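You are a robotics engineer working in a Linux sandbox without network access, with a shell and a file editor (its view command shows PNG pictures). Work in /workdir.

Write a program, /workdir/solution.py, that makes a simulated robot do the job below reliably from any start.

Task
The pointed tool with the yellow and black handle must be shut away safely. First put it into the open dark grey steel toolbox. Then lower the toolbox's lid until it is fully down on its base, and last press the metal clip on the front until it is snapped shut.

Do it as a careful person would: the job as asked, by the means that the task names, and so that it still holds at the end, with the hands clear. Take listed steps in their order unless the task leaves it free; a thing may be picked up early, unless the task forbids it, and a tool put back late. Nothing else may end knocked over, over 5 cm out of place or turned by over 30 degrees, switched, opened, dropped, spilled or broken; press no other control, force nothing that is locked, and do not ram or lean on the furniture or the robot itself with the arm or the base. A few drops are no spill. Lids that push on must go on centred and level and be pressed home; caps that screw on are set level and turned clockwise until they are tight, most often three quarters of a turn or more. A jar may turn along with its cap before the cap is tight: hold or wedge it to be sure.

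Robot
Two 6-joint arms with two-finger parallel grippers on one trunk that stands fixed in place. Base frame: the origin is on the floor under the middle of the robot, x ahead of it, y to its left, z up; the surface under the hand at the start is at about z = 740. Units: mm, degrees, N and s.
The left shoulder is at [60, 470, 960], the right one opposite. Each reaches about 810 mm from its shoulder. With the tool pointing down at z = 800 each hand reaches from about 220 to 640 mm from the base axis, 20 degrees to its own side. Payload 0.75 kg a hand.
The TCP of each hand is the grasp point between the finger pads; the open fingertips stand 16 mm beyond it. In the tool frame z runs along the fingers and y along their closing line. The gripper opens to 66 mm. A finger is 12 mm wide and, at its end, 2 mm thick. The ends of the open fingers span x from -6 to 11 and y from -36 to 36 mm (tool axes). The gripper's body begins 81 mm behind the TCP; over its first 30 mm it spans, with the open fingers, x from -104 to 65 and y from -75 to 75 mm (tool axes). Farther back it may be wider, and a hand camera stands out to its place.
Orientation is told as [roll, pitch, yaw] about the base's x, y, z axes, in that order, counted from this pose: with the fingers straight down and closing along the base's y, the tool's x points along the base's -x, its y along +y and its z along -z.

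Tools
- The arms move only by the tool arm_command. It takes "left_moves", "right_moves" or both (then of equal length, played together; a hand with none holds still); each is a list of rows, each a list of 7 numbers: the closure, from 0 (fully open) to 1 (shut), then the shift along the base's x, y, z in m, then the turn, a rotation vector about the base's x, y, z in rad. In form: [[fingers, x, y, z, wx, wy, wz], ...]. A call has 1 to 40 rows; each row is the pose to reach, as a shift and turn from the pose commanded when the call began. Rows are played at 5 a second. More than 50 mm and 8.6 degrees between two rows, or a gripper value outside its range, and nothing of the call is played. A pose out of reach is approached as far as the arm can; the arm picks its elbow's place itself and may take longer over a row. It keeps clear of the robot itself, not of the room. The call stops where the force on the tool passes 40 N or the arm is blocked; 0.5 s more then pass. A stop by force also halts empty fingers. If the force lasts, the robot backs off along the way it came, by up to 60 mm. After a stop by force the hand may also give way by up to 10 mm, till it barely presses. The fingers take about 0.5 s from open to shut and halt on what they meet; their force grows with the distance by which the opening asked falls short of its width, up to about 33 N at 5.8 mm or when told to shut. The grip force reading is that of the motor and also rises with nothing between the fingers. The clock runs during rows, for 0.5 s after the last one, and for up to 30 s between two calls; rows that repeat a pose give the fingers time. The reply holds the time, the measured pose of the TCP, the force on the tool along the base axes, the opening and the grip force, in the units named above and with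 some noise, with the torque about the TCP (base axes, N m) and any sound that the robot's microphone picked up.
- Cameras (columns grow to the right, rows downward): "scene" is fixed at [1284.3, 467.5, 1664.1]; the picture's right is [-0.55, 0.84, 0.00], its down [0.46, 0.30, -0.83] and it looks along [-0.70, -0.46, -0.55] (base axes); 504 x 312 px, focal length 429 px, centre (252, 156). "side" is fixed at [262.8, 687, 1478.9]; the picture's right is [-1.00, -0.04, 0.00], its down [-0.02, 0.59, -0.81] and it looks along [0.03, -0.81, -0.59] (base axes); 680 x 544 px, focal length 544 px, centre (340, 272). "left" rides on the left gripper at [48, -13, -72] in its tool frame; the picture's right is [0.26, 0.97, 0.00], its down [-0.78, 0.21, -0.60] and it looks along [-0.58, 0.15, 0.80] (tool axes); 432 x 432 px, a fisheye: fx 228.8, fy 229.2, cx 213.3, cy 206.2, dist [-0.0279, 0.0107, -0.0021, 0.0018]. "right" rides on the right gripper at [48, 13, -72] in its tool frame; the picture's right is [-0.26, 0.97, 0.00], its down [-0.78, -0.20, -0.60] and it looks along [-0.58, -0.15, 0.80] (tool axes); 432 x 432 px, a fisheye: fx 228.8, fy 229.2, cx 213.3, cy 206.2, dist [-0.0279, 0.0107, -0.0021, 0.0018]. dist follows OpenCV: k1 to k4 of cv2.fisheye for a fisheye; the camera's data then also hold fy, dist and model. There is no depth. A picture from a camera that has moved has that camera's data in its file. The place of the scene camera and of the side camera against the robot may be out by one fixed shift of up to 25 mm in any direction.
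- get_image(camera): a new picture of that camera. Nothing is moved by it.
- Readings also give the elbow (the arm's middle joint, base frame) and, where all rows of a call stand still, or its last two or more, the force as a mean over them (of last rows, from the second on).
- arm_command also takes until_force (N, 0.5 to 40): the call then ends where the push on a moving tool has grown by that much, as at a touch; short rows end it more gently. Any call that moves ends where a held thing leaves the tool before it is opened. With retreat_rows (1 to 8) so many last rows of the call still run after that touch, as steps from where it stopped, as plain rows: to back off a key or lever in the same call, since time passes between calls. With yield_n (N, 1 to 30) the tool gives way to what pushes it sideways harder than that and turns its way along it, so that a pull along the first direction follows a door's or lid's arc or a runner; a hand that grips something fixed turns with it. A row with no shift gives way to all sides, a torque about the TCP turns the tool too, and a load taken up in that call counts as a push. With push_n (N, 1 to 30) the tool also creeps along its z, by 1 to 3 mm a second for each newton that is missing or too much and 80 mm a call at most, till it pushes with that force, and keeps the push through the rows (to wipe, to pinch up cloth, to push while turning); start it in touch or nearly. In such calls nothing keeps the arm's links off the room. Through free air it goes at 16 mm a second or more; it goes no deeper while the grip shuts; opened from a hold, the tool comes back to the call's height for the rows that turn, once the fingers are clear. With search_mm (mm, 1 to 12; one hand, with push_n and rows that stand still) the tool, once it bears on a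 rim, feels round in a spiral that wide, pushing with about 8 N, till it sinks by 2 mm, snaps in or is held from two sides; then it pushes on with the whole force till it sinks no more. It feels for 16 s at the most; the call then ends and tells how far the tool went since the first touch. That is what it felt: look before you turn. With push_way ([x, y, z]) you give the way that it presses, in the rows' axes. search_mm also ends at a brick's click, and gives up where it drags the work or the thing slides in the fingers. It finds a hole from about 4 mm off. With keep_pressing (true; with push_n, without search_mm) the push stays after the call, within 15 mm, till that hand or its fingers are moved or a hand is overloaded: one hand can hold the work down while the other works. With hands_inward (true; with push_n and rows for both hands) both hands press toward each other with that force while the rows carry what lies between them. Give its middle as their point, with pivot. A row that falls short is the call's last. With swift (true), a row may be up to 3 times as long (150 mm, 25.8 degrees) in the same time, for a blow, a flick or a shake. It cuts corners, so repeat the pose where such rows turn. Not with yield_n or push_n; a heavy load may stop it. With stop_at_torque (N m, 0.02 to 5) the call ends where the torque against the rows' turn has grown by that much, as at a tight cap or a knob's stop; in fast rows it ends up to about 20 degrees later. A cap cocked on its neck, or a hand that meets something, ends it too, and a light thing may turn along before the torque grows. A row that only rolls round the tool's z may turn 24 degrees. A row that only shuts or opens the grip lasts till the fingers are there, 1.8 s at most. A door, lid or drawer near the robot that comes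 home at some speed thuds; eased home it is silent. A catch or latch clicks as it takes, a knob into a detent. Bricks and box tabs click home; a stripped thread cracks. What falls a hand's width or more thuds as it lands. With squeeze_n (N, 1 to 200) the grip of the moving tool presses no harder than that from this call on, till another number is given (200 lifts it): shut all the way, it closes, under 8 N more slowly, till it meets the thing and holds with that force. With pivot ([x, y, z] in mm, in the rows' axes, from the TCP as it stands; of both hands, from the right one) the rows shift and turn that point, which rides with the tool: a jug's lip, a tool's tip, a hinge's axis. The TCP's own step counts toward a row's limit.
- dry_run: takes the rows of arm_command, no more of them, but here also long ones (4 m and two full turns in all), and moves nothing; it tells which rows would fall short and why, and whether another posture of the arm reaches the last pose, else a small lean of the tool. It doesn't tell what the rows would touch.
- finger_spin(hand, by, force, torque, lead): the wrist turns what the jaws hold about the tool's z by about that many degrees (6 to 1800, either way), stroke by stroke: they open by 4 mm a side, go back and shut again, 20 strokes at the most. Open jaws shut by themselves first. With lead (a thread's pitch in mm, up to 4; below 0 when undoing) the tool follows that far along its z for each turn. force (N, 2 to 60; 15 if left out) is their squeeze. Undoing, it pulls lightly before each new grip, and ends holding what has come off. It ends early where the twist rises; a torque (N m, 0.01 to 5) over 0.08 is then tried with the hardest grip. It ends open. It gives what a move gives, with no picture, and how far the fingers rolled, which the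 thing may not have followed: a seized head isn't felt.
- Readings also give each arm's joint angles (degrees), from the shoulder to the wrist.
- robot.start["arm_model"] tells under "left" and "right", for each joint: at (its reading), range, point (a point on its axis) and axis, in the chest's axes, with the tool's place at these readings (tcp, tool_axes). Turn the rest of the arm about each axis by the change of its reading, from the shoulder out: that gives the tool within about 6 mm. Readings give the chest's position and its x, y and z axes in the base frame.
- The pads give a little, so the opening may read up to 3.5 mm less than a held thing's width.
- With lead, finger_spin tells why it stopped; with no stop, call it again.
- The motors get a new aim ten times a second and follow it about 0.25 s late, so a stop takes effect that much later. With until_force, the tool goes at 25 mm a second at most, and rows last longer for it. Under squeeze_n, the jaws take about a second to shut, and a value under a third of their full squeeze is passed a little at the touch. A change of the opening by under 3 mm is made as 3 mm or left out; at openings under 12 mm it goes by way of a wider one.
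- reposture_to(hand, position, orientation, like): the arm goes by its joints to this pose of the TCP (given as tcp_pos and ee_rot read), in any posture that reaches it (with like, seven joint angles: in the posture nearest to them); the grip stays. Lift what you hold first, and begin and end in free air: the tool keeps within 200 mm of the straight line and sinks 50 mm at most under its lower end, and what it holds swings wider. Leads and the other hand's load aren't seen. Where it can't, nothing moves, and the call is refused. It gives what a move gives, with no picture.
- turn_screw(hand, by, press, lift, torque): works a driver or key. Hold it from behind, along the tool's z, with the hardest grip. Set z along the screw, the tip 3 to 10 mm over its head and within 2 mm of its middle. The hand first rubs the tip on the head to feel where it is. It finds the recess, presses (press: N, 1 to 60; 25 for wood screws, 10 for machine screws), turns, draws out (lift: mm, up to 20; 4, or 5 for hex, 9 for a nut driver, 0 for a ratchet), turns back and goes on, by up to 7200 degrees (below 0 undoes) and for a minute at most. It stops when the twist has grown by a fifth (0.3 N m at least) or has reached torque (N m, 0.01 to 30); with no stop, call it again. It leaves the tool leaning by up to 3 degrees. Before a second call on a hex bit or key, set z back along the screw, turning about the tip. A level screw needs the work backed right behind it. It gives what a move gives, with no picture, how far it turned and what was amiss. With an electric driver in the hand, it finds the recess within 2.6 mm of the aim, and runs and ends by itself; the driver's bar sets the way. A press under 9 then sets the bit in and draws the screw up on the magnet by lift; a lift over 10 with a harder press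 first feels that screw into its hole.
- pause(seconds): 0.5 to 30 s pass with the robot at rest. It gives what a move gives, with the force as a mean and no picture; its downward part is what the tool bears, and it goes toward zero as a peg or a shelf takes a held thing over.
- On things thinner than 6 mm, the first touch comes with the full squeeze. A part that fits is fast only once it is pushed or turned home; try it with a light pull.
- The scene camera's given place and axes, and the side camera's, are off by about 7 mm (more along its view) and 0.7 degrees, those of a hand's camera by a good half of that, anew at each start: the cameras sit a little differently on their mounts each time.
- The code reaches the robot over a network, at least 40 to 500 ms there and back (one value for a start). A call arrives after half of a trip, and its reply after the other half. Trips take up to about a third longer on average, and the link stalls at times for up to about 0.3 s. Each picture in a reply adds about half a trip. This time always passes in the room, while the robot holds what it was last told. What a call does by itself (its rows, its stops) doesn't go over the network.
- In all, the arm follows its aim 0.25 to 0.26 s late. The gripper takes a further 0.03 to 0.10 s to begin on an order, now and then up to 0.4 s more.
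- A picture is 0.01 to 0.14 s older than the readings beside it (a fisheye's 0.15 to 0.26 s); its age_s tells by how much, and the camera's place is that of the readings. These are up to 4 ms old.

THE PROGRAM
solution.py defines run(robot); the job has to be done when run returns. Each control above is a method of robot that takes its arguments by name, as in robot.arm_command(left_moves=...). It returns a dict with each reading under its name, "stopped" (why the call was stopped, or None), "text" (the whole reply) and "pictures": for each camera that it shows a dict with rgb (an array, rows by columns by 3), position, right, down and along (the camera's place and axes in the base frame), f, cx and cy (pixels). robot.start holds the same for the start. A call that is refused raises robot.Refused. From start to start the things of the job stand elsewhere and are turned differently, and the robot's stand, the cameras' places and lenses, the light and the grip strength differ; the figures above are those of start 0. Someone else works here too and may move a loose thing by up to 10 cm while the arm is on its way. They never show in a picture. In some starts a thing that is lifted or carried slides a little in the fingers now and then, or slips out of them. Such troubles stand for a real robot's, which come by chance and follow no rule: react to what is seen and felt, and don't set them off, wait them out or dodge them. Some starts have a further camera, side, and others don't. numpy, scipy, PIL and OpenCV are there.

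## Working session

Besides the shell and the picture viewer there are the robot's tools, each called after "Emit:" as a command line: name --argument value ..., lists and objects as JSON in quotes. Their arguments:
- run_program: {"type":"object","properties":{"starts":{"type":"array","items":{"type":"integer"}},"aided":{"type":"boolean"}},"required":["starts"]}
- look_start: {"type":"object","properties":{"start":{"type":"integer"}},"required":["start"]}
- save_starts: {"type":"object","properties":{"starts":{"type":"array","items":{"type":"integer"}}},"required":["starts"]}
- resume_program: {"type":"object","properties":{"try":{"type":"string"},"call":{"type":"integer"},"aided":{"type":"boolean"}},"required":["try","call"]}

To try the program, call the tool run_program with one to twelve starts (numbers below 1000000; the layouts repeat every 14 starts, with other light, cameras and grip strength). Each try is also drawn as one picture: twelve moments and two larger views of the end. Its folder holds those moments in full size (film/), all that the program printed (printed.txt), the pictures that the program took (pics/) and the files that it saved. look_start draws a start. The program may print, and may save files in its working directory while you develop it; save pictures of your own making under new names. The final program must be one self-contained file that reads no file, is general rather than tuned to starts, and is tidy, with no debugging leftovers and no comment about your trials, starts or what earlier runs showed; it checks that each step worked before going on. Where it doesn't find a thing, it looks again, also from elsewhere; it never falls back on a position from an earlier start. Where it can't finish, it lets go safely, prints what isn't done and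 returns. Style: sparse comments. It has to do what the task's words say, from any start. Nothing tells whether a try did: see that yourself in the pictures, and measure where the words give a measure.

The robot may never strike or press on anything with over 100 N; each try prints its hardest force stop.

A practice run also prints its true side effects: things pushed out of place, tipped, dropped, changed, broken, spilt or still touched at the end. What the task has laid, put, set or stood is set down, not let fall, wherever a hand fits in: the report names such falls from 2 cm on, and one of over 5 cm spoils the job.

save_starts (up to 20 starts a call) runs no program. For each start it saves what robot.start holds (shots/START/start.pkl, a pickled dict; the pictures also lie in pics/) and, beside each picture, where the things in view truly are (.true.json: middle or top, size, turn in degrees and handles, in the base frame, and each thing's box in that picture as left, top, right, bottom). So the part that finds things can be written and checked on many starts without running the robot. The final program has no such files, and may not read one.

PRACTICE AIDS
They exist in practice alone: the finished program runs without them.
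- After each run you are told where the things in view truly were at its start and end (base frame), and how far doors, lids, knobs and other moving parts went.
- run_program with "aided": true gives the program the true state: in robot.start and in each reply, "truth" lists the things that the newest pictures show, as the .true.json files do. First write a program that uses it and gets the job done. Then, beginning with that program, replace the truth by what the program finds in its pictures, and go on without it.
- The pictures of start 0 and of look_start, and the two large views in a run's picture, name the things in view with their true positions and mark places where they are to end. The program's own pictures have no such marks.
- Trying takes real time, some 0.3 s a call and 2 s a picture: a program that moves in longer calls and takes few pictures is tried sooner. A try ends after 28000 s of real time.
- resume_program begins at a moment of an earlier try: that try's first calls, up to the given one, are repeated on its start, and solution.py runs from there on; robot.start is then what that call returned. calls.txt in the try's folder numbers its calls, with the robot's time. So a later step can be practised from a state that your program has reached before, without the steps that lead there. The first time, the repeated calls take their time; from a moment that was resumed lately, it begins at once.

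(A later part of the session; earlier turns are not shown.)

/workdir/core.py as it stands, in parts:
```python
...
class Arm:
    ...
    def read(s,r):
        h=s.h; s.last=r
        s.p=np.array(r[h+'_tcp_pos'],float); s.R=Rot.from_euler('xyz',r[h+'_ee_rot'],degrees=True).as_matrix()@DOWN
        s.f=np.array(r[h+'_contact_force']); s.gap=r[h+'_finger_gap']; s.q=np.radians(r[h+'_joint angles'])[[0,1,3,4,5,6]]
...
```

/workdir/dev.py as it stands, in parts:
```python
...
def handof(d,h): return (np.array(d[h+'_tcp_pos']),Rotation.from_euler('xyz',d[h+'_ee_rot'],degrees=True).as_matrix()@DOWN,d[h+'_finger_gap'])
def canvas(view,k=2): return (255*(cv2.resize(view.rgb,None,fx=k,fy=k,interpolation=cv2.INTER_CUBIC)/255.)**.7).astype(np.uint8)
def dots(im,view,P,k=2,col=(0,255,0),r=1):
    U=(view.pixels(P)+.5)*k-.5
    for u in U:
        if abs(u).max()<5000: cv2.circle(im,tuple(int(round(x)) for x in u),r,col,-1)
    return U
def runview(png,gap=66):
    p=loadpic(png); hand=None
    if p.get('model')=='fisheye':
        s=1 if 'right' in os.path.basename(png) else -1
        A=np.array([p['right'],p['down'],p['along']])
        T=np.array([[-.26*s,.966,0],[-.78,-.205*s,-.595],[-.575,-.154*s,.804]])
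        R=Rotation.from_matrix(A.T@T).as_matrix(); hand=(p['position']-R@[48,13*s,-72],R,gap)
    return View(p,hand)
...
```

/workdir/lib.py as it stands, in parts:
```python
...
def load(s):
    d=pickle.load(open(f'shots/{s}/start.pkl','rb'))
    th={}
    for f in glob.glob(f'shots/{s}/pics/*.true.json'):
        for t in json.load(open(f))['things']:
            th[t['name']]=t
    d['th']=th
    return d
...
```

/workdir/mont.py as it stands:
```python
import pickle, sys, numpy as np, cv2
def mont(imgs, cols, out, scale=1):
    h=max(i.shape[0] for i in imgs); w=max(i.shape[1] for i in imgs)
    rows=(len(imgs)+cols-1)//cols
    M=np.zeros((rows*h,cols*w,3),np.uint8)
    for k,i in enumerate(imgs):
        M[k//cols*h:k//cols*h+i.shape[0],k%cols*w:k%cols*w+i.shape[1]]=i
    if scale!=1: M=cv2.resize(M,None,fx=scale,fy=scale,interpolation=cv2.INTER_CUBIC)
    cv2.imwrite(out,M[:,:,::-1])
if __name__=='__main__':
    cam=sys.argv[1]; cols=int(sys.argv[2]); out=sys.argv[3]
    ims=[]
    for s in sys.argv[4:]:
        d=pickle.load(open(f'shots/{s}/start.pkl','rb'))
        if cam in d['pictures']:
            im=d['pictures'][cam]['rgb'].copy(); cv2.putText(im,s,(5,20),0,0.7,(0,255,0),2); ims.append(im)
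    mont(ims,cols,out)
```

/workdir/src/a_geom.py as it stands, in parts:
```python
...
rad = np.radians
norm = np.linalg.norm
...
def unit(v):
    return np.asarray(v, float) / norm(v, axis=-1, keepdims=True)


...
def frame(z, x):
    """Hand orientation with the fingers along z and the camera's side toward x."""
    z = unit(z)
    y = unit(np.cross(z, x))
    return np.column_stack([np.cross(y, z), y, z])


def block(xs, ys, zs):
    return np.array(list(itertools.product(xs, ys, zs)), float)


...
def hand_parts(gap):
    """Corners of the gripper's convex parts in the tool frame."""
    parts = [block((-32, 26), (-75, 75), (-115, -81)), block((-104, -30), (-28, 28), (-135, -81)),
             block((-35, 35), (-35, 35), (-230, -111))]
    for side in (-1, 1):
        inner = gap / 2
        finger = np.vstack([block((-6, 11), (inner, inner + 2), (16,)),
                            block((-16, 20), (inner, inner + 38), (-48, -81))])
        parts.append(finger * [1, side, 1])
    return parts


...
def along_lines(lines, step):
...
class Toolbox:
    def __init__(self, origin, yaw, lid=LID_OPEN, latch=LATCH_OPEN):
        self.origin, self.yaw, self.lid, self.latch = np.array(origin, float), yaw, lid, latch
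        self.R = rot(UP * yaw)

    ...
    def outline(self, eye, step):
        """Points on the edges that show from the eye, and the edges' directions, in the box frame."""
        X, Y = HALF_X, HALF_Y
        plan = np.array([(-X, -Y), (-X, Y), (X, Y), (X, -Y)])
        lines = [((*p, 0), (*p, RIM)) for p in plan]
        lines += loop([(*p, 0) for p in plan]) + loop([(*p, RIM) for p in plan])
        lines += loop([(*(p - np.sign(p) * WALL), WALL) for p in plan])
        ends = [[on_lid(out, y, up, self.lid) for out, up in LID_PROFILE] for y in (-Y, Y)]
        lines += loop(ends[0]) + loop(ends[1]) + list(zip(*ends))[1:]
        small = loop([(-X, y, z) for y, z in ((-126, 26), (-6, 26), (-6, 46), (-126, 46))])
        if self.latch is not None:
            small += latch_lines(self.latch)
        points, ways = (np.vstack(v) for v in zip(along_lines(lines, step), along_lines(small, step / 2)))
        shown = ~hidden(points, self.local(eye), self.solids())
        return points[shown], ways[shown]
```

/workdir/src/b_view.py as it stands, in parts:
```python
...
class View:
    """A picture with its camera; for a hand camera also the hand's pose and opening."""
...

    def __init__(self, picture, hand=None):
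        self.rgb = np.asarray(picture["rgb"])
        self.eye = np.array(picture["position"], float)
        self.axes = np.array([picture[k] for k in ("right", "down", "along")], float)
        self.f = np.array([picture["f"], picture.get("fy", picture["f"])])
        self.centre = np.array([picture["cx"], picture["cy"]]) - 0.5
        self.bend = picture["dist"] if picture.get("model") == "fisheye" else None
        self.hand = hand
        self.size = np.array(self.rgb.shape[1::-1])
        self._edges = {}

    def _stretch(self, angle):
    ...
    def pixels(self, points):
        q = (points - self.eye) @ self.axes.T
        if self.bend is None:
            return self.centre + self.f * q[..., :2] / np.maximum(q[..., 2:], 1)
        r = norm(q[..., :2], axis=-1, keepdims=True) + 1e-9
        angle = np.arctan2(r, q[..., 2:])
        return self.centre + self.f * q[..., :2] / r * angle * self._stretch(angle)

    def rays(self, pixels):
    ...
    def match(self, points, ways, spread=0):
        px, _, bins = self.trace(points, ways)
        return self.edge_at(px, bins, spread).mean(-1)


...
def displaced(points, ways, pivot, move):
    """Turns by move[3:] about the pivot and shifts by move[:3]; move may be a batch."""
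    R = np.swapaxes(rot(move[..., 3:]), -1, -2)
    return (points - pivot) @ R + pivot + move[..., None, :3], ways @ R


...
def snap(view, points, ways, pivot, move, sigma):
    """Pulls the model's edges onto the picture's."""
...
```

View /workdir/v/a.png

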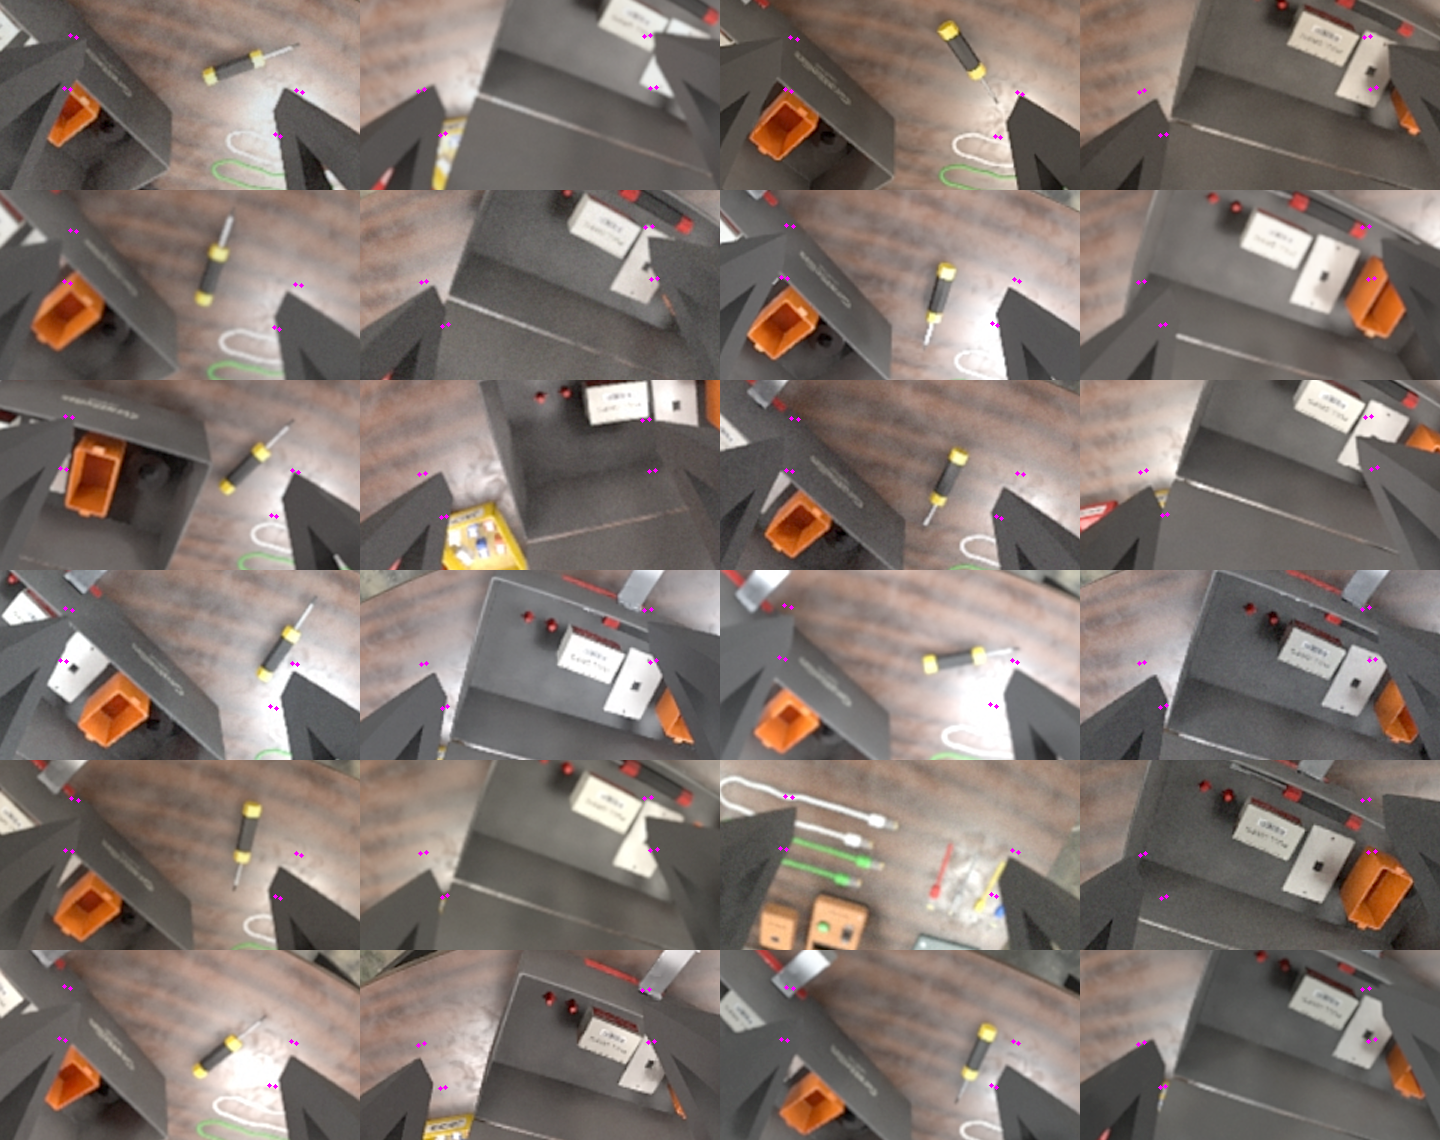

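```bash
cd /workdir; cat > t7.py <<'E'
from dev import *
from scipy.optimize import minimize
v=runview('runs/003_start1/pics/005_left.png',52.8); p,R,g=v.hand
eye=(v.eye-p)@R
for y,cs in [(-26.4,[(149,142),(148,162),(67,362)]),(26.4,[(279,174),(272,202),(287,380)])]:
    r=v.rays(cs)@R; print(eye+r*((y-eye[1])/r[:,1:2]))
def flines(P,gap):
    x0,x1,z1,x2,t,x3,y3=P; L=[]
    for s in (-1,1):
        y=gap/2
        L+=[np.array(l)*[1,s,1] for l in [((x0,y,z1),(x1,y,z1)),((x1,y,z1),(x2,y,-45)),((x0,y+t,z1),(x3,y+y3,-30))]]
    return L
views=[]
for s in range(20):
    d=load(s)
    for h in ('left','right'): views.append(View(d['pictures'][h],handof(d,h)))
sig=np.r_[4,4,4,rad([.4]*3)]
def pts(P,v):
    a,w=zip(*[along_lines([l],n) for l,n in zip(flines(P,v.hand[2]),[1.2,2.5,2.5]*2)]); a=np.vstack(a); w=np.vstack(w)
    return a@v.hand[1].T+v.hand[0],w@v.hand[1].T*.3
def fit(P,v):
    a,w=pts(P,v); rs=np.random.default_rng(0); m=rs.normal(size=(3000,6))*sig
    m=m[np.argsort(-v.match(*displaced(a,w,v.eye,m),2))[:8]]
    m=np.array([snap(v,a,w,v.eye,x,sig) for x in m]); sc=v.match(*displaced(a,w,v.eye,m)); return m[sc.argmax()],sc.max()
P=np.array([8,-3,16,-14,2,14,22.])
for it in range(6):
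    M,S=zip(*[fit(P,v) for v in views]); T=np.array([m[:3]@v.hand[1] for m,v in zip(M,views)])
    print(P,np.mean(S).round(3),'L',T[::2].mean(0),'R',T[1::2].mean(0),T.std(0))
    if it==5: break
    mu=T.mean(0); M=[m-np.r_[v.hand[1]@mu,0,0,0]*[1,0,1,1,1,1] for m,v in zip(M,views)]; P[[0,1,3,5]]+=mu[0]; P[2]+=mu[2]
    f=lambda Q:-np.mean([v.match(*displaced(*pts(Q,v),v.eye,m),2 if it<2 else 0) for m,v in zip(M,views)])
    P=minimize(f,P,method='Nelder-Mead',options=dict(initial_simplex=np.vstack([P,P+np.eye(7)*1.5]),maxfev=250)).x
print(np.round(S,2)); print(T[::2].T,T[1::2].T)
ims=[]
for v,m in list(zip(views,M))[:8]:
    im=canvas(v,1); dots(im,v,displaced(*pts(P,v),v.eye,m)[0],1); ims.append(im[100:400])
mont(ims,4,'v/a.png')
E
time python3 t7.py
```

```text
[[ 18.6 -26.4  -3.7]
 [  9.6 -26.4  -0.4]
 [  9.1 -26.4 -67.2]]
[[ 11.4  26.4  12.5]
 [  0.3  26.4   6.8]
 [-14.9  26.4 -62.2]]
[  8.  -3.  16. -14.   2.  14.  22.] 0.41 L [ 1.8 -0.6 -1.2] R [ 2.5  1.  -1.1] [2.8 2.6 2.8]
[  8.3  -0.   14.7 -11.7   2.1  17.1  23.2] 0.493 L [-0.6 -0.4  1.3] R [ 0.5  0.8 -0.6] [2.7 2.6 2.8]
[  8.   -0.4  14.8 -11.3   3.1  16.9  23.4] 0.491 L [-0.4 -0.4  1.2] R [ 0.6  0.8 -0.7] [2.8 2.6 2.9]
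[  8.1  -0.1  14.4 -11.8   3.1  16.7  24.4] 0.494 L [-0.5 -0.4  1.3] R [ 0.6  0.8 -0.7] [2.7 2.6 2.9]
[  8.2  -0.2  14.4 -11.9   2.9  16.7  24.2] 0.495 L [-0.5 -0.4  1.2] R [ 0.6  0.8 -0.6] [2.8 2.6 2.9]
[  8.2  -0.   14.5 -12.    2.9  16.8  24.1] 0.495 L [-0.5 -0.4  1.2] R [ 0.5  0.8 -0.7] [2.8 2.6 2.8]
[0.5 0.6 0.5 0.5 0.5 0.5 0.5 0.5 0.5 0.4 0.5 0.5 0.5 0.5 0.5 0.6 0.5 0.5 0.5 0.3 0.5 0.5 0.4 0.6 0.5 0.5 0.6 0.5 0.6 0.5 0.5 0.5 0.5 0.5 0.5 0.4 0.5 0.5 0.5 0.4]
[[ 0.3  3.5  0.7 -0.   1.7 -3.4  1.1  0.  -5.7 -1.5 -2.5 -5.9  3.2 -2.4 -1.7 -0.7  1.  -0.4  3.  -0.7]
 [-2.7 -2.4 -3.8 -1.9  0.1 -3.1 -0.3  1.2 -1.6  0.7  1.6  1.7 -3.2 -1.1  0.8  0.5  2.9  1.5 -2.3  3.1]
 [ 4.6 -2.9 -2.   0.3  1.3  0.2 -0.6  0.8  4.4  3.3  1.1  1.4  0.4  0.9  0.9  3.  -3.9  3.3  3.9  4.5]] [[ 2.4  0.5 -1.3  0.8  0.7 -5.5 -2.  -1.9 -3.2  5.3  0.7  3.1  6.1  3.6  2.   0.7  0.1 -3.3 -1.   3.3]
 [ 3.3  5.4  0.8  3.6  4.8 -2.3  1.3  3.5 -0.3 -0.1  0.2  4.9  3.1 -1.8  1.  -0.9 -1.5 -4.9 -1.9 -3.2]
 [ 1.7 -2.9  3.4 -6.6  1.9  4.8  1.3 -1.2  0.7 -1.  -4.  -0.5 -5.1 -1.  -3.3  0.2 -4.9 -0.   2.2  1.3]]
real	0m44.607s
user	0m41.687s
sys	0m2.745s
```

View /workdir/v/a.png

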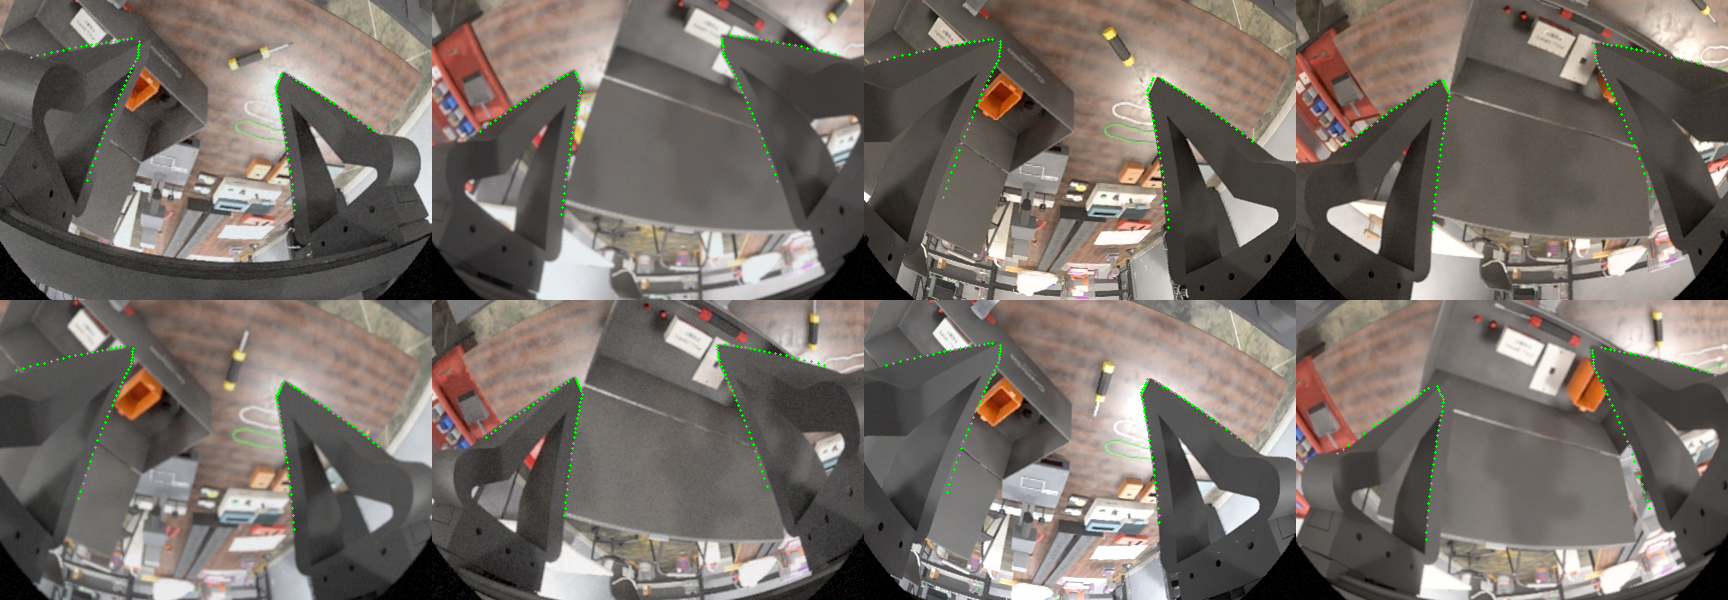

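```bash
cd /workdir; python3 - <<'E'
s=open('t7.py').read()
s=s.replace("x0,x1,z1,x2,t,x3,y3=P","x0,x1,z1,x2,t,x3,y3,y2,y1=P").replace("y=gap/2","y=gap/2+y1").replace("(x2,y,-45)","(x2,y+y2,-45)")
s=s.replace("P=np.array([8,-3,16,-14,2,14,22.])","P=np.array([8.2,0,14.5,-12,2.9,16.8,24,4,0])").replace("np.eye(7)","np.eye(9)").replace("maxfev=250","maxfev=400").replace("range(6)","range(9)").replace("it==5","it==8")
open('t7.py','w').write(s)
E
python3 t7.py | tail -18
```

```text
[[ 11.4  26.4  12.5]
 [  0.3  26.4   6.8]
 [-14.9  26.4 -62.2]]
[  8.2   0.   14.5 -12.    2.9  16.8  24.    4.    0. ] 0.416 L [-0.6 -0.2  1.6] R [ 0.3 -0.   0.3] [2.6 2.6 2.2]
[  5.7  -1.5  16.8 -23.5   7.   17.7  19.9   5.7   1.3] 0.539 L [-0.8  0.4  2.2] R [ 0.2 -0.2  0.6] [3.  2.5 3.2]
[  5.2  -2.   17.9 -24.1   7.7  17.4  20.7   5.6   1.4] 0.541 L [-0.7  0.6  1.7] R [ 0.6 -0.2 -0.4] [3.1 2.6 3.3]
[  5.2  -2.   18.5 -24.    7.3  17.5  20.4   5.5   1.4] 0.539 L [-0.6  0.6  1.5] R [ 0.6 -0.2 -0.6] [3.1 2.6 3.3]
[  5.2  -2.   18.5 -23.9   7.2  17.4  20.5   5.3   1.4] 0.54 L [-0.6  0.6  1.5] R [ 0.6 -0.2 -0.7] [3.1 2.6 3.3]
[  5.1  -2.1  18.7 -23.6   7.5  17.4  20.7   5.3   1.4] 0.539 L [-0.6  0.6  1.4] R [ 0.6 -0.2 -0.7] [3.1 2.6 3.2]
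[  5.1  -2.1  18.8 -23.3   7.1  17.3  20.8   5.1   1.5] 0.539 L [-0.6  0.5  1.5] R [ 0.5 -0.3 -0.3] [3.  2.7 3. ]
[  5.1  -2.1  18.9 -23.3   7.1  17.3  21.    4.9   1.5] 0.538 L [-0.6  0.5  1.3] R [ 0.5 -0.3 -0.5] [3.  2.7 3.1]
[  5.   -2.2  18.9 -23.2   7.4  17.3  21.    4.9   1.5] 0.538 L [-0.6  0.5  1.3] R [ 0.5 -0.3 -0.5] [3.  2.7 3.1]
[0.5 0.6 0.6 0.6 0.5 0.5 0.6 0.5 0.6 0.5 0.6 0.5 0.6 0.6 0.5 0.6 0.5 0.5 0.6 0.4 0.5 0.6 0.5 0.6 0.5 0.5 0.6 0.5 0.6 0.6 0.6 0.6 0.5 0.5 0.5 0.5 0.6 0.6 0.6 0.5]
[[-0.1  4.   0.   0.1  1.8 -3.8  1.3  0.1 -4.2 -1.9 -3.2 -7.6  2.7 -2.5 -1.8 -1.5  1.3 -0.5  3.1  1.1]
 [-1.5 -2.  -2.4 -1.1  1.  -2.3  0.6  2.  -2.3  1.8  3.2  4.  -1.8 -0.2  1.7  2.5  3.6  2.5 -1.4  2.3]
 [ 6.  -4.1 -1.2 -0.   1.2  0.2 -1.   0.2  1.4  3.5  2.3  4.1  1.3  1.4  1.1  5.9 -4.8  3.3  3.7  1. ]] [[ 2.3  0.8 -1.4  1.1 -0.  -5.6 -2.3 -2.  -3.   6.   0.3  3.3  6.7  4.   2.1  0.3 -0.5 -3.5 -1.3  3.7]
 [ 2.2  5.  -0.3  3.   3.5 -3.1  0.2  2.7 -1.  -1.2 -1.5  4.1  2.4 -2.4  0.3 -2.4 -3.4 -6.  -3.1 -4.4]
 [ 2.2 -3.5  3.1 -6.9  3.6  4.4  2.2 -0.9  0.6 -2.1 -2.1 -0.7 -6.1 -1.7 -3.2  1.4 -3.9  0.4  2.7  0.5]]
```

View /workdir/v/a.png

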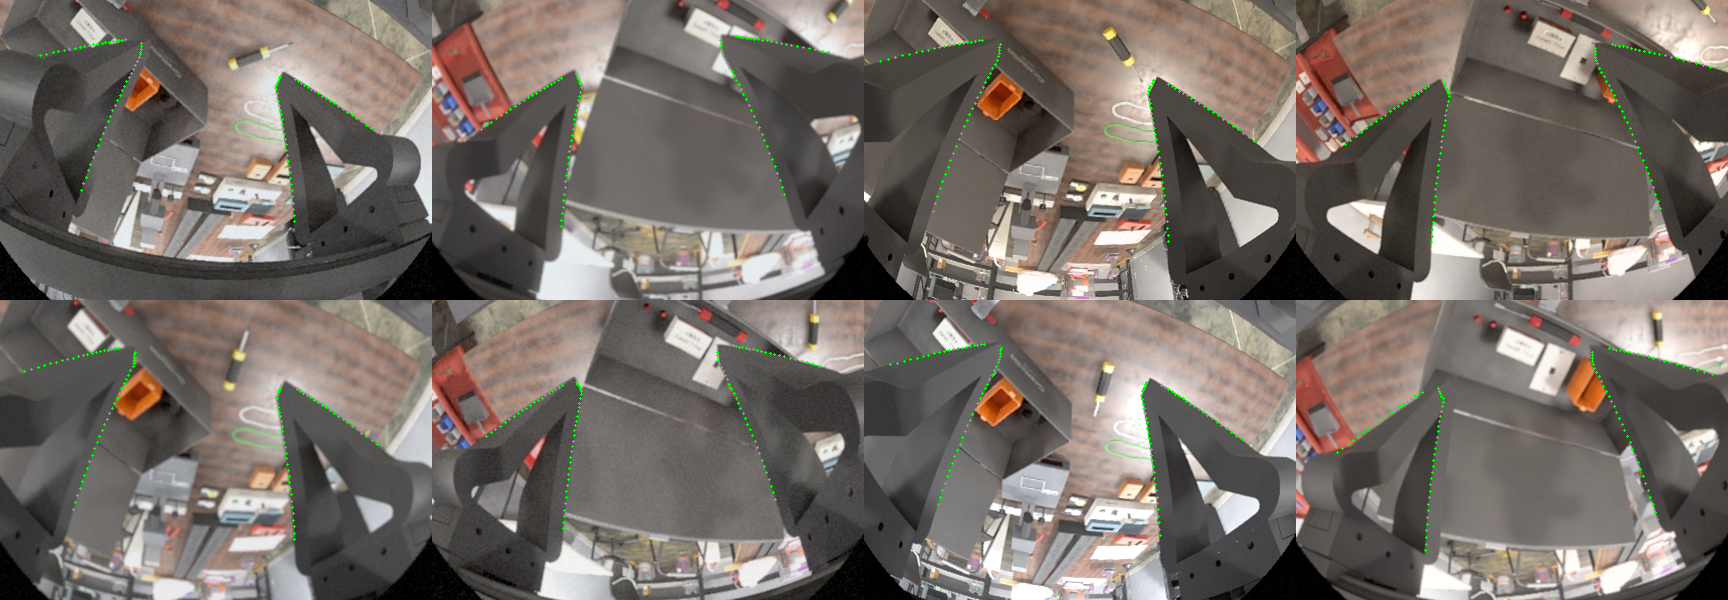

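```bash
cd /workdir; python3 - <<'E'
s=open('src/a_geom.py').read()
s=s.replace("((-126, 26), (-6, 26), (-6, 46), (-126, 46))","((-152, 7), (-28, 7), (-28, 27), (-152, 27))")
s=s.replace('''block((-16, 20), (inner, inner + 38), (-48, -81))])''','''block((-21, 22), (inner + 3, inner + 38), (-48, -81))])''')
open('src/a_geom.py','w').write(s)
s=open('src/b_view.py').read()
s=s.replace('''def __init__(self, picture, hand=None):''','''def __init__(self, picture, hand=None, mount=(0, 0, 0)):''')
s=s.replace('''        self.hand = hand
''','''        self.hand = hand
        if hand is not None:
            self.eye += hand[1] @ mount
''')
s+='''

def fit_mount(view):
    """How far the hand's camera sits off its given place (tool axes), from the open fingers' outline."""
    p, R, gap = view.hand
    lines = np.array([[(6.4, 0.4, 16), (-0.6, 0.4, 16)], [(-0.6, 0.4, 16), (-21.1, 5.3, -45.8)],
                      [(6.4, 7.4, 16), (18.3, 20.8, -31.3)]]) + [0, gap / 2, 0]
    points, ways = along_lines(np.vstack([lines, lines * [1, -1, 1]]), 2)
    points, ways = points @ R.T + p, 0.3 * ways @ R.T
    sigma = np.r_[4, 4, 4, rad([0.2] * 3)]
    moves = np.random.default_rng(0).normal(size=(3000, 6)) * sigma
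    moves = moves[np.argsort(-view.match(*displaced(points, ways, view.eye, moves), 2))[:8]]
    moves = np.array([snap(view, points, ways, view.eye, m, sigma) for m in moves])
    score = view.match(*displaced(points, ways, view.eye, moves))
    return -moves[score.argmax(), :3] @ R, score.max()


# ---------------------------------------------------------------- finding the tool

HANDLE_RADIUS, CAP_LENGTH, CAP_SPAN, TIP = 11.5, 16.0, 80.0, 102.0


def yellow_spots(view):
    """Direction and solid angle of each yellow patch."""
    r, g, b = cv2.split(cv2.GaussianBlur(view.rgb.astype(np.float32), (0, 0), 0.7))
    yellow = (np.minimum(r, g) - b - 0.5 * np.abs(r - g)) / (np.maximum(r, g) + 15)
    count, labels, stats, _ = cv2.connectedComponentsWithStats((yellow > 0.19).astype(np.uint8))
    spots = []
    for i in np.flatnonzero(stats[1:, cv2.CC_STAT_AREA] >= 6) + 1:
        ys, xs = np.nonzero(labels == i)
        peak = np.percentile(yellow[ys, xs], 85)
        if peak > 0.26:
            px = np.column_stack([xs, ys])[yellow[ys, xs] > 0.5 * peak]
            rays = view.rays(px)
            areas = norm(np.cross(view.rays(px + [1, 0]) - rays, view.rays(px + [0, 1]) - rays), axis=1)
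            spots.append((unit(areas @ rays), areas.sum()))
    return spots


def cap_look(eye, centre, outward):
    """Direction and solid angle that a cap of the handle shows."""
    across = frame(outward, outward[[1, 2, 0]] * [1, -1, 2] + 0.1)[:, :2]
    turn = np.linspace(0, 2 * np.pi, 32, endpoint=False)
    ring = np.column_stack([np.cos(turn), np.sin(turn)]) @ across.T
    points = centre + np.vstack([ring * HANDLE_RADIUS, outward * CAP_LENGTH / 2]) - eye
    facing = np.vstack([ring * 2 * CAP_LENGTH / len(turn), outward * HANDLE_RADIUS]) * np.pi * HANDLE_RADIUS
    areas = np.maximum(-(facing * points).sum(1), 0) / norm(points, axis=1) ** 3 + 1e-12
    return unit(areas @ unit(points)), areas.sum()


def find_tools(view, height=None, doubt=15.0):
    """Handles in the picture, best first, as (middle, direction to the tip, cost).

    With a height, the tool is taken to lie about level, within doubt of that height.
    """
    grey = cv2.GaussianBlur(view.rgb.astype(np.float32).max(2), (0, 0), 0.7)
    spots = [(ray, area, view.eye + ray * np.sqrt(430 / area)) for ray, area in yellow_spots(view)]
    found = []
    for pair in itertools.combinations(spots, 2):
        (ray0, area0, at0), (ray1, area1, at1) = pair
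        depth = CAP_SPAN / norm(ray0 - ray1)
        if not (0.2 < area0 / area1 < 5 and 0.3 < norm((at0 + at1) / 2 - view.eye) / depth < 1.7):
            continue
        slack = 0.6 / view.f[0] + 0.4 / depth
        spread = 0.15 + 1.2 / view.f[0] / np.sqrt(min(area0, area1))

        def misfit(x):
            axis = unit(x[3:])
            out = [[10 * (norm(x[3:]) - 1)]]
            for (ray, area, _), side in zip(pair, (-1, 1)):
                seen, size = cap_look(view.eye, x[:3] + side * axis * CAP_SPAN / 2, side * axis)
                out += [(seen - ray) / slack, [np.log(size / area) / spread]]
            if height is not None:
                out.append([(x[2] - height) / doubt, axis[2] / 0.08])
            return np.concatenate(out)

        way = unit(ray1 - ray0) if norm(at1 - at0) > 130 else unit(at1 - at0)
        fit = least_squares(misfit, np.r_[(at0 + at1) / 2, way], x_scale=[20, 20, 20, 0.3, 0.3, 0.3], max_nfev=25)
        middle, axis = fit.x[:3], unit(fit.x[3:])
        line = view.pixels(middle + np.array([-40, 40, -18, -9, 0, 9, 18])[:, None] * axis)
        tone = grey[tuple(np.clip(np.rint(line), 0, view.size - 1).astype(int).T[::-1])]
        dark = np.median(tone[2:]) / tone[:2].max()
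        cost = 2 * fit.cost + (max(dark - 0.4, 0) / 0.08) ** 2
        if cost < 14:
            found.append((middle, axis * shaft_side(view, middle, axis), cost))
    return sorted(found, key=lambda f: f[2])


def shaft_side(view, middle, axis):
    """1 if the shaft leaves the handle along axis, -1 if against it."""
    across = unit(np.cross(axis, middle - view.eye))
    scores = []
    for side in (1, -1):
        line = middle + side * np.linspace(56, 88, 12)[:, None] * axis
        scores.append(max(view.match(np.vstack([line + (s - 3) * across, line + (s + 3) * across]), axis)
                          for s in np.arange(-3, 3.1)))
    return 1 if scores[0] >= scores[1] else -1
'''
open('src/b_view.py','w').write(s)
E
cat > t8.py <<'E'
from dev import *
def show(F,t):
    y=rad(t['yaw']); ax=np.array([np.cos(y),np.sin(y),0]); h=np.array(t['centre'])-27*ax
    return ' '.join(f"[{(m-h).round()} {np.degrees(np.arccos(np.clip(a@ax,-1,1))):.0f}d c{c:.1f}]" for m,a,c in F[:3]) or '-'
for s in range(20):
    d=load(s); out=[]; t=d['th']['punch-down tool']
    for c in d['pictures']:
        v=View(d['pictures'][c],handof(d,c) if c in('left','right') else None)
        out.append(c[:2]+' '+show(find_tools(v,752,20),t))
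    print(s,' | '.join(out))
t=load(1)['th']['punch-down tool']
d=load(1); ml=fit_mount(View(d['pictures']['left'],handof(d,'left')))[0]; mr=fit_mount(View(d['pictures']['right'],handof(d,'right')))[0]; print(ml,mr)
for f in sorted(glob.glob('runs/003_start1/pics/*_[lr]*.png'))[2:]:
    v=runview(f); v.eye+=v.hand[1]@(ml if 'left' in f else mr); F=find_tools(v)
    print(f[-13:],[(m.round(1),(m-v.hand[0])@v.hand[1],(100*a@v.hand[1]).round(),round(c,1)) for m,a,c in F[:2]])
E
time python3 t8.py 2>&1 | sed 's/array//g; s/np.float64//g'
```

```text
0 sc [[ 10.  -2. -11.] 8d c9.7] | ri [[  6.  47. -18.] 6d c3.3] | le [[  6.   8. -36.] 1d c6.4] | si [[ 16. -29. -11.] 5d c3.3]
1 sc [[-11.  -6.  -7.] 4d c13.8] | ri [[-32.  57.   7.] 3d c4.4] | le [[ -2.   3. -11.] 4d c6.1] | si [[ -8. -23.  -9.] 7d c9.0]
2 sc [[-46. -13.   0.] 3d c6.6] | ri [[ 15.  16. -21.] 9d c5.4] | le [[ 21.  -5. -13.] 6d c9.5] | si [[  5. -22. -18.] 6d c8.8]
3 sc [[ 8.  2. -8.] 5d c9.5] | ri [[ 32. -28. -31.] 11d c6.3] | le [[30.  5. -6.] 1d c1.0] | si [[ 21. -14. -19.] 6d c5.5]
4 sc [[-11.  18. -19.] 5d c6.5] | ri - | le [[ 16.  22. -25.] 7d c5.8] | si [[ 2.  9. -9.] 7d c5.6]
5 sc [[-23.   9. -14.] 6d c10.2] | ri [[ -9.  46. -19.] 4d c5.8] | le [[21. 30. -9.] 5d c4.6] | si [[  9. -15. -12.] 6d c5.3]
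6 sc [[ -1.   6. -11.] 5d c8.9] | ri [[ 27.  10. -28.] 11d c4.2] | le [[ 15.  20. -24.] 5d c2.5] | si [[  5.   4. -14.] 10d c5.5] [[  8.  11. -18.] 10d c11.7]
7 sc [[ -6.   4. -22.] 3d c8.1] | ri [[ 25.  15. -16.] 7d c5.7] | le [[  9. -11. -38.] 2d c6.5] | si [[  6.   6. -10.] 6d c8.9]
8 sc [[-2. -1. -7.] 6d c8.9] | ri [[ 28.  -8. -16.] 7d c10.8] | le [[ 19.   6. -17.] 6d c8.1] | si [[  2. -29. -19.] 6d c11.8]
9 sc [[-12.  13. -20.] 0d c8.0] | ri [[ 43. -11. -25.] 9d c9.1] | le - | si [[ 13.   7. -11.] 7d c10.4]
10 sc [[ -5. -15. -15.] 10d c8.2] | ri [[ -9.  36. -21.] 4d c5.8] | le [[ -1. -48. -40.] 8d c11.2] | si [[ 14.   5. -11.] 6d c7.6]
11 sc [[-11.  28.  -7.] 7d c9.2] | ri [[-14.  57.  -1.] 4d c7.3] | le [[ 20.  30. -15.] 5d c8.2] | si [[ -2.  -3. -24.] 5d c9.2]
12 sc [[ 9.  7. -8.] 3d c6.7] | ri - | le [[49.  6. -2.] 3d c3.6] | si [[ 17.  -4. -23.] 1d c9.9]
13 sc [[-20.   8. -10.] 1d c6.0] | ri - | le [[ 17. -13.  -8.] 4d c10.1] | si [[-11.  -3. -13.] 9d c7.5]
14 sc [[22. -8. -5.] 6d c9.5] | ri [[ 5. 40. -6.] 5d c5.2] | le [[-16. -16. -13.] 5d c9.1] | si [[-25. -27. -30.] 3d c8.8]
15 sc [[-8. 19. -3.] 7d c10.0] | ri [[-27.  58.   7.] 3d c2.6] | le - | si [[-11.  -6.  -2.] 4d c3.4]
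16 sc [[-11. -10.  -6.] 6d c7.5] [[ 403. -595.   19.] 158d c8.6] | ri [[ 12.  11. -27.] 10d c6.9] | le [[ 24.   5. -12.] 5d c4.6] | si [[-25.  -4.   0.] 4d c8.6]
17 sc [[-28.  -9.  -3.] 4d c8.5] | ri [[ 28. -42. -26.] 10d c6.4] | le [[28. 13. -8.] 4d c3.2] | si [[-17.  -9.  -4.] 8d c4.4]
18 sc [[ -9.  -5. -14.] 3d c12.7] | ri - | le [[  9.  20. -25.] 7d c7.4] | si [[-12.  -9.  -9.] 8d c8.7]
19 sc [[ -8. -10. -10.] 7d c9.1] | ri [[-22.  35. -26.] 5d c5.7] | le [[ 17.  36. -18.] 5d c2.3] | si [[-15.  -6. -21.] 6d c9.1]
[-3.7  2.1  3.3] [-0.6 -5.3  3.2]
/003_left.png [(([393.8, 168.8, 742.4]), ([-12.4,  18.9, 201.5]), ([ 98.,  -3., -19.]), (5.3)), (([350.1,  -6.8, 938. ]), ([-178.3,   85.1,    3.9]), ([ 51., -53.,  67.]), (8.2))]
/005_left.png [(([318.6, 109.2, 871.4]), ([-111.5,  -13.7,  -27.8]), ([-37.,  58.,  73.]), (2.6)), (([391.2, 166.1, 739.8]), ([-19.7,   9.7, 102.1]), ([ 99.,  -3., -11.]), (3.7))]
/007_left.png [(([390.3, 166. , 744.2]), ([-21.5,   7.9,  52. ]), ([100.,  -3.,  -7.]), (2.8)), (([260.9,  45.3, 818.6]), ([-197.9,  -16.7,  -19.7]), ([-45., -14., -88.]), (5.0))]
/010_left.png [(([346.9,  80.7, 768.9]), ([-115.6,   27.9,  -10.9]), ([ 36., -42.,  83.]), (0.0)), (([297.3,  79.2, 737.8]), ([-148.1,   -8.4,   21.7]), ([80., 54., 28.]), (3.1))]
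/013_left.png [(([345.4,  91.2, 772.6]), ([-108.7,   22. ,  -13.8]), ([ 30., -50.,  81.]), (0.7))]
/015_left.png [(([321.8, 106.2, 890.7]), ([-112.4,   -8.1,  -16. ]), ([56., 21., 80.]), (1.0)), (([321.8,  55.8, 925.5]), ([-151.6,   22. ,  -52.3]), ([ -5., 100.,  -2.]), (6.8))]
/018_left.png [(([ 198.3, -201.4,  793.2]), ([130.9, 167.3, 285.1]), ([-10., -20.,  98.]), (3.7))]
021_right.png [(([394. ,  50.7, 984. ]), ([-65.8,  -1. , 122.3]), ([100.,   3.,  -3.]), (0.0))]
/022_left.png [(([ 197.2, -198.9,  794. ]), ([133.2, 167.1, 282.5]), ([ -8., -21.,  98.]), (5.2))]
024_right.png [(([386.2,  64.4, 984. ]), ([-20.2,   5.8,  49.9]), ([100.,   2.,   3.]), (0.3))]
/025_left.png [(([ 196.7, -200.3,  792.8]), ([133.5, 168.3, 284.1]), ([ -8., -21.,  97.]), (5.1))]
real	0m17.332s
user	0m16.024s
sys	0m1.268s
```

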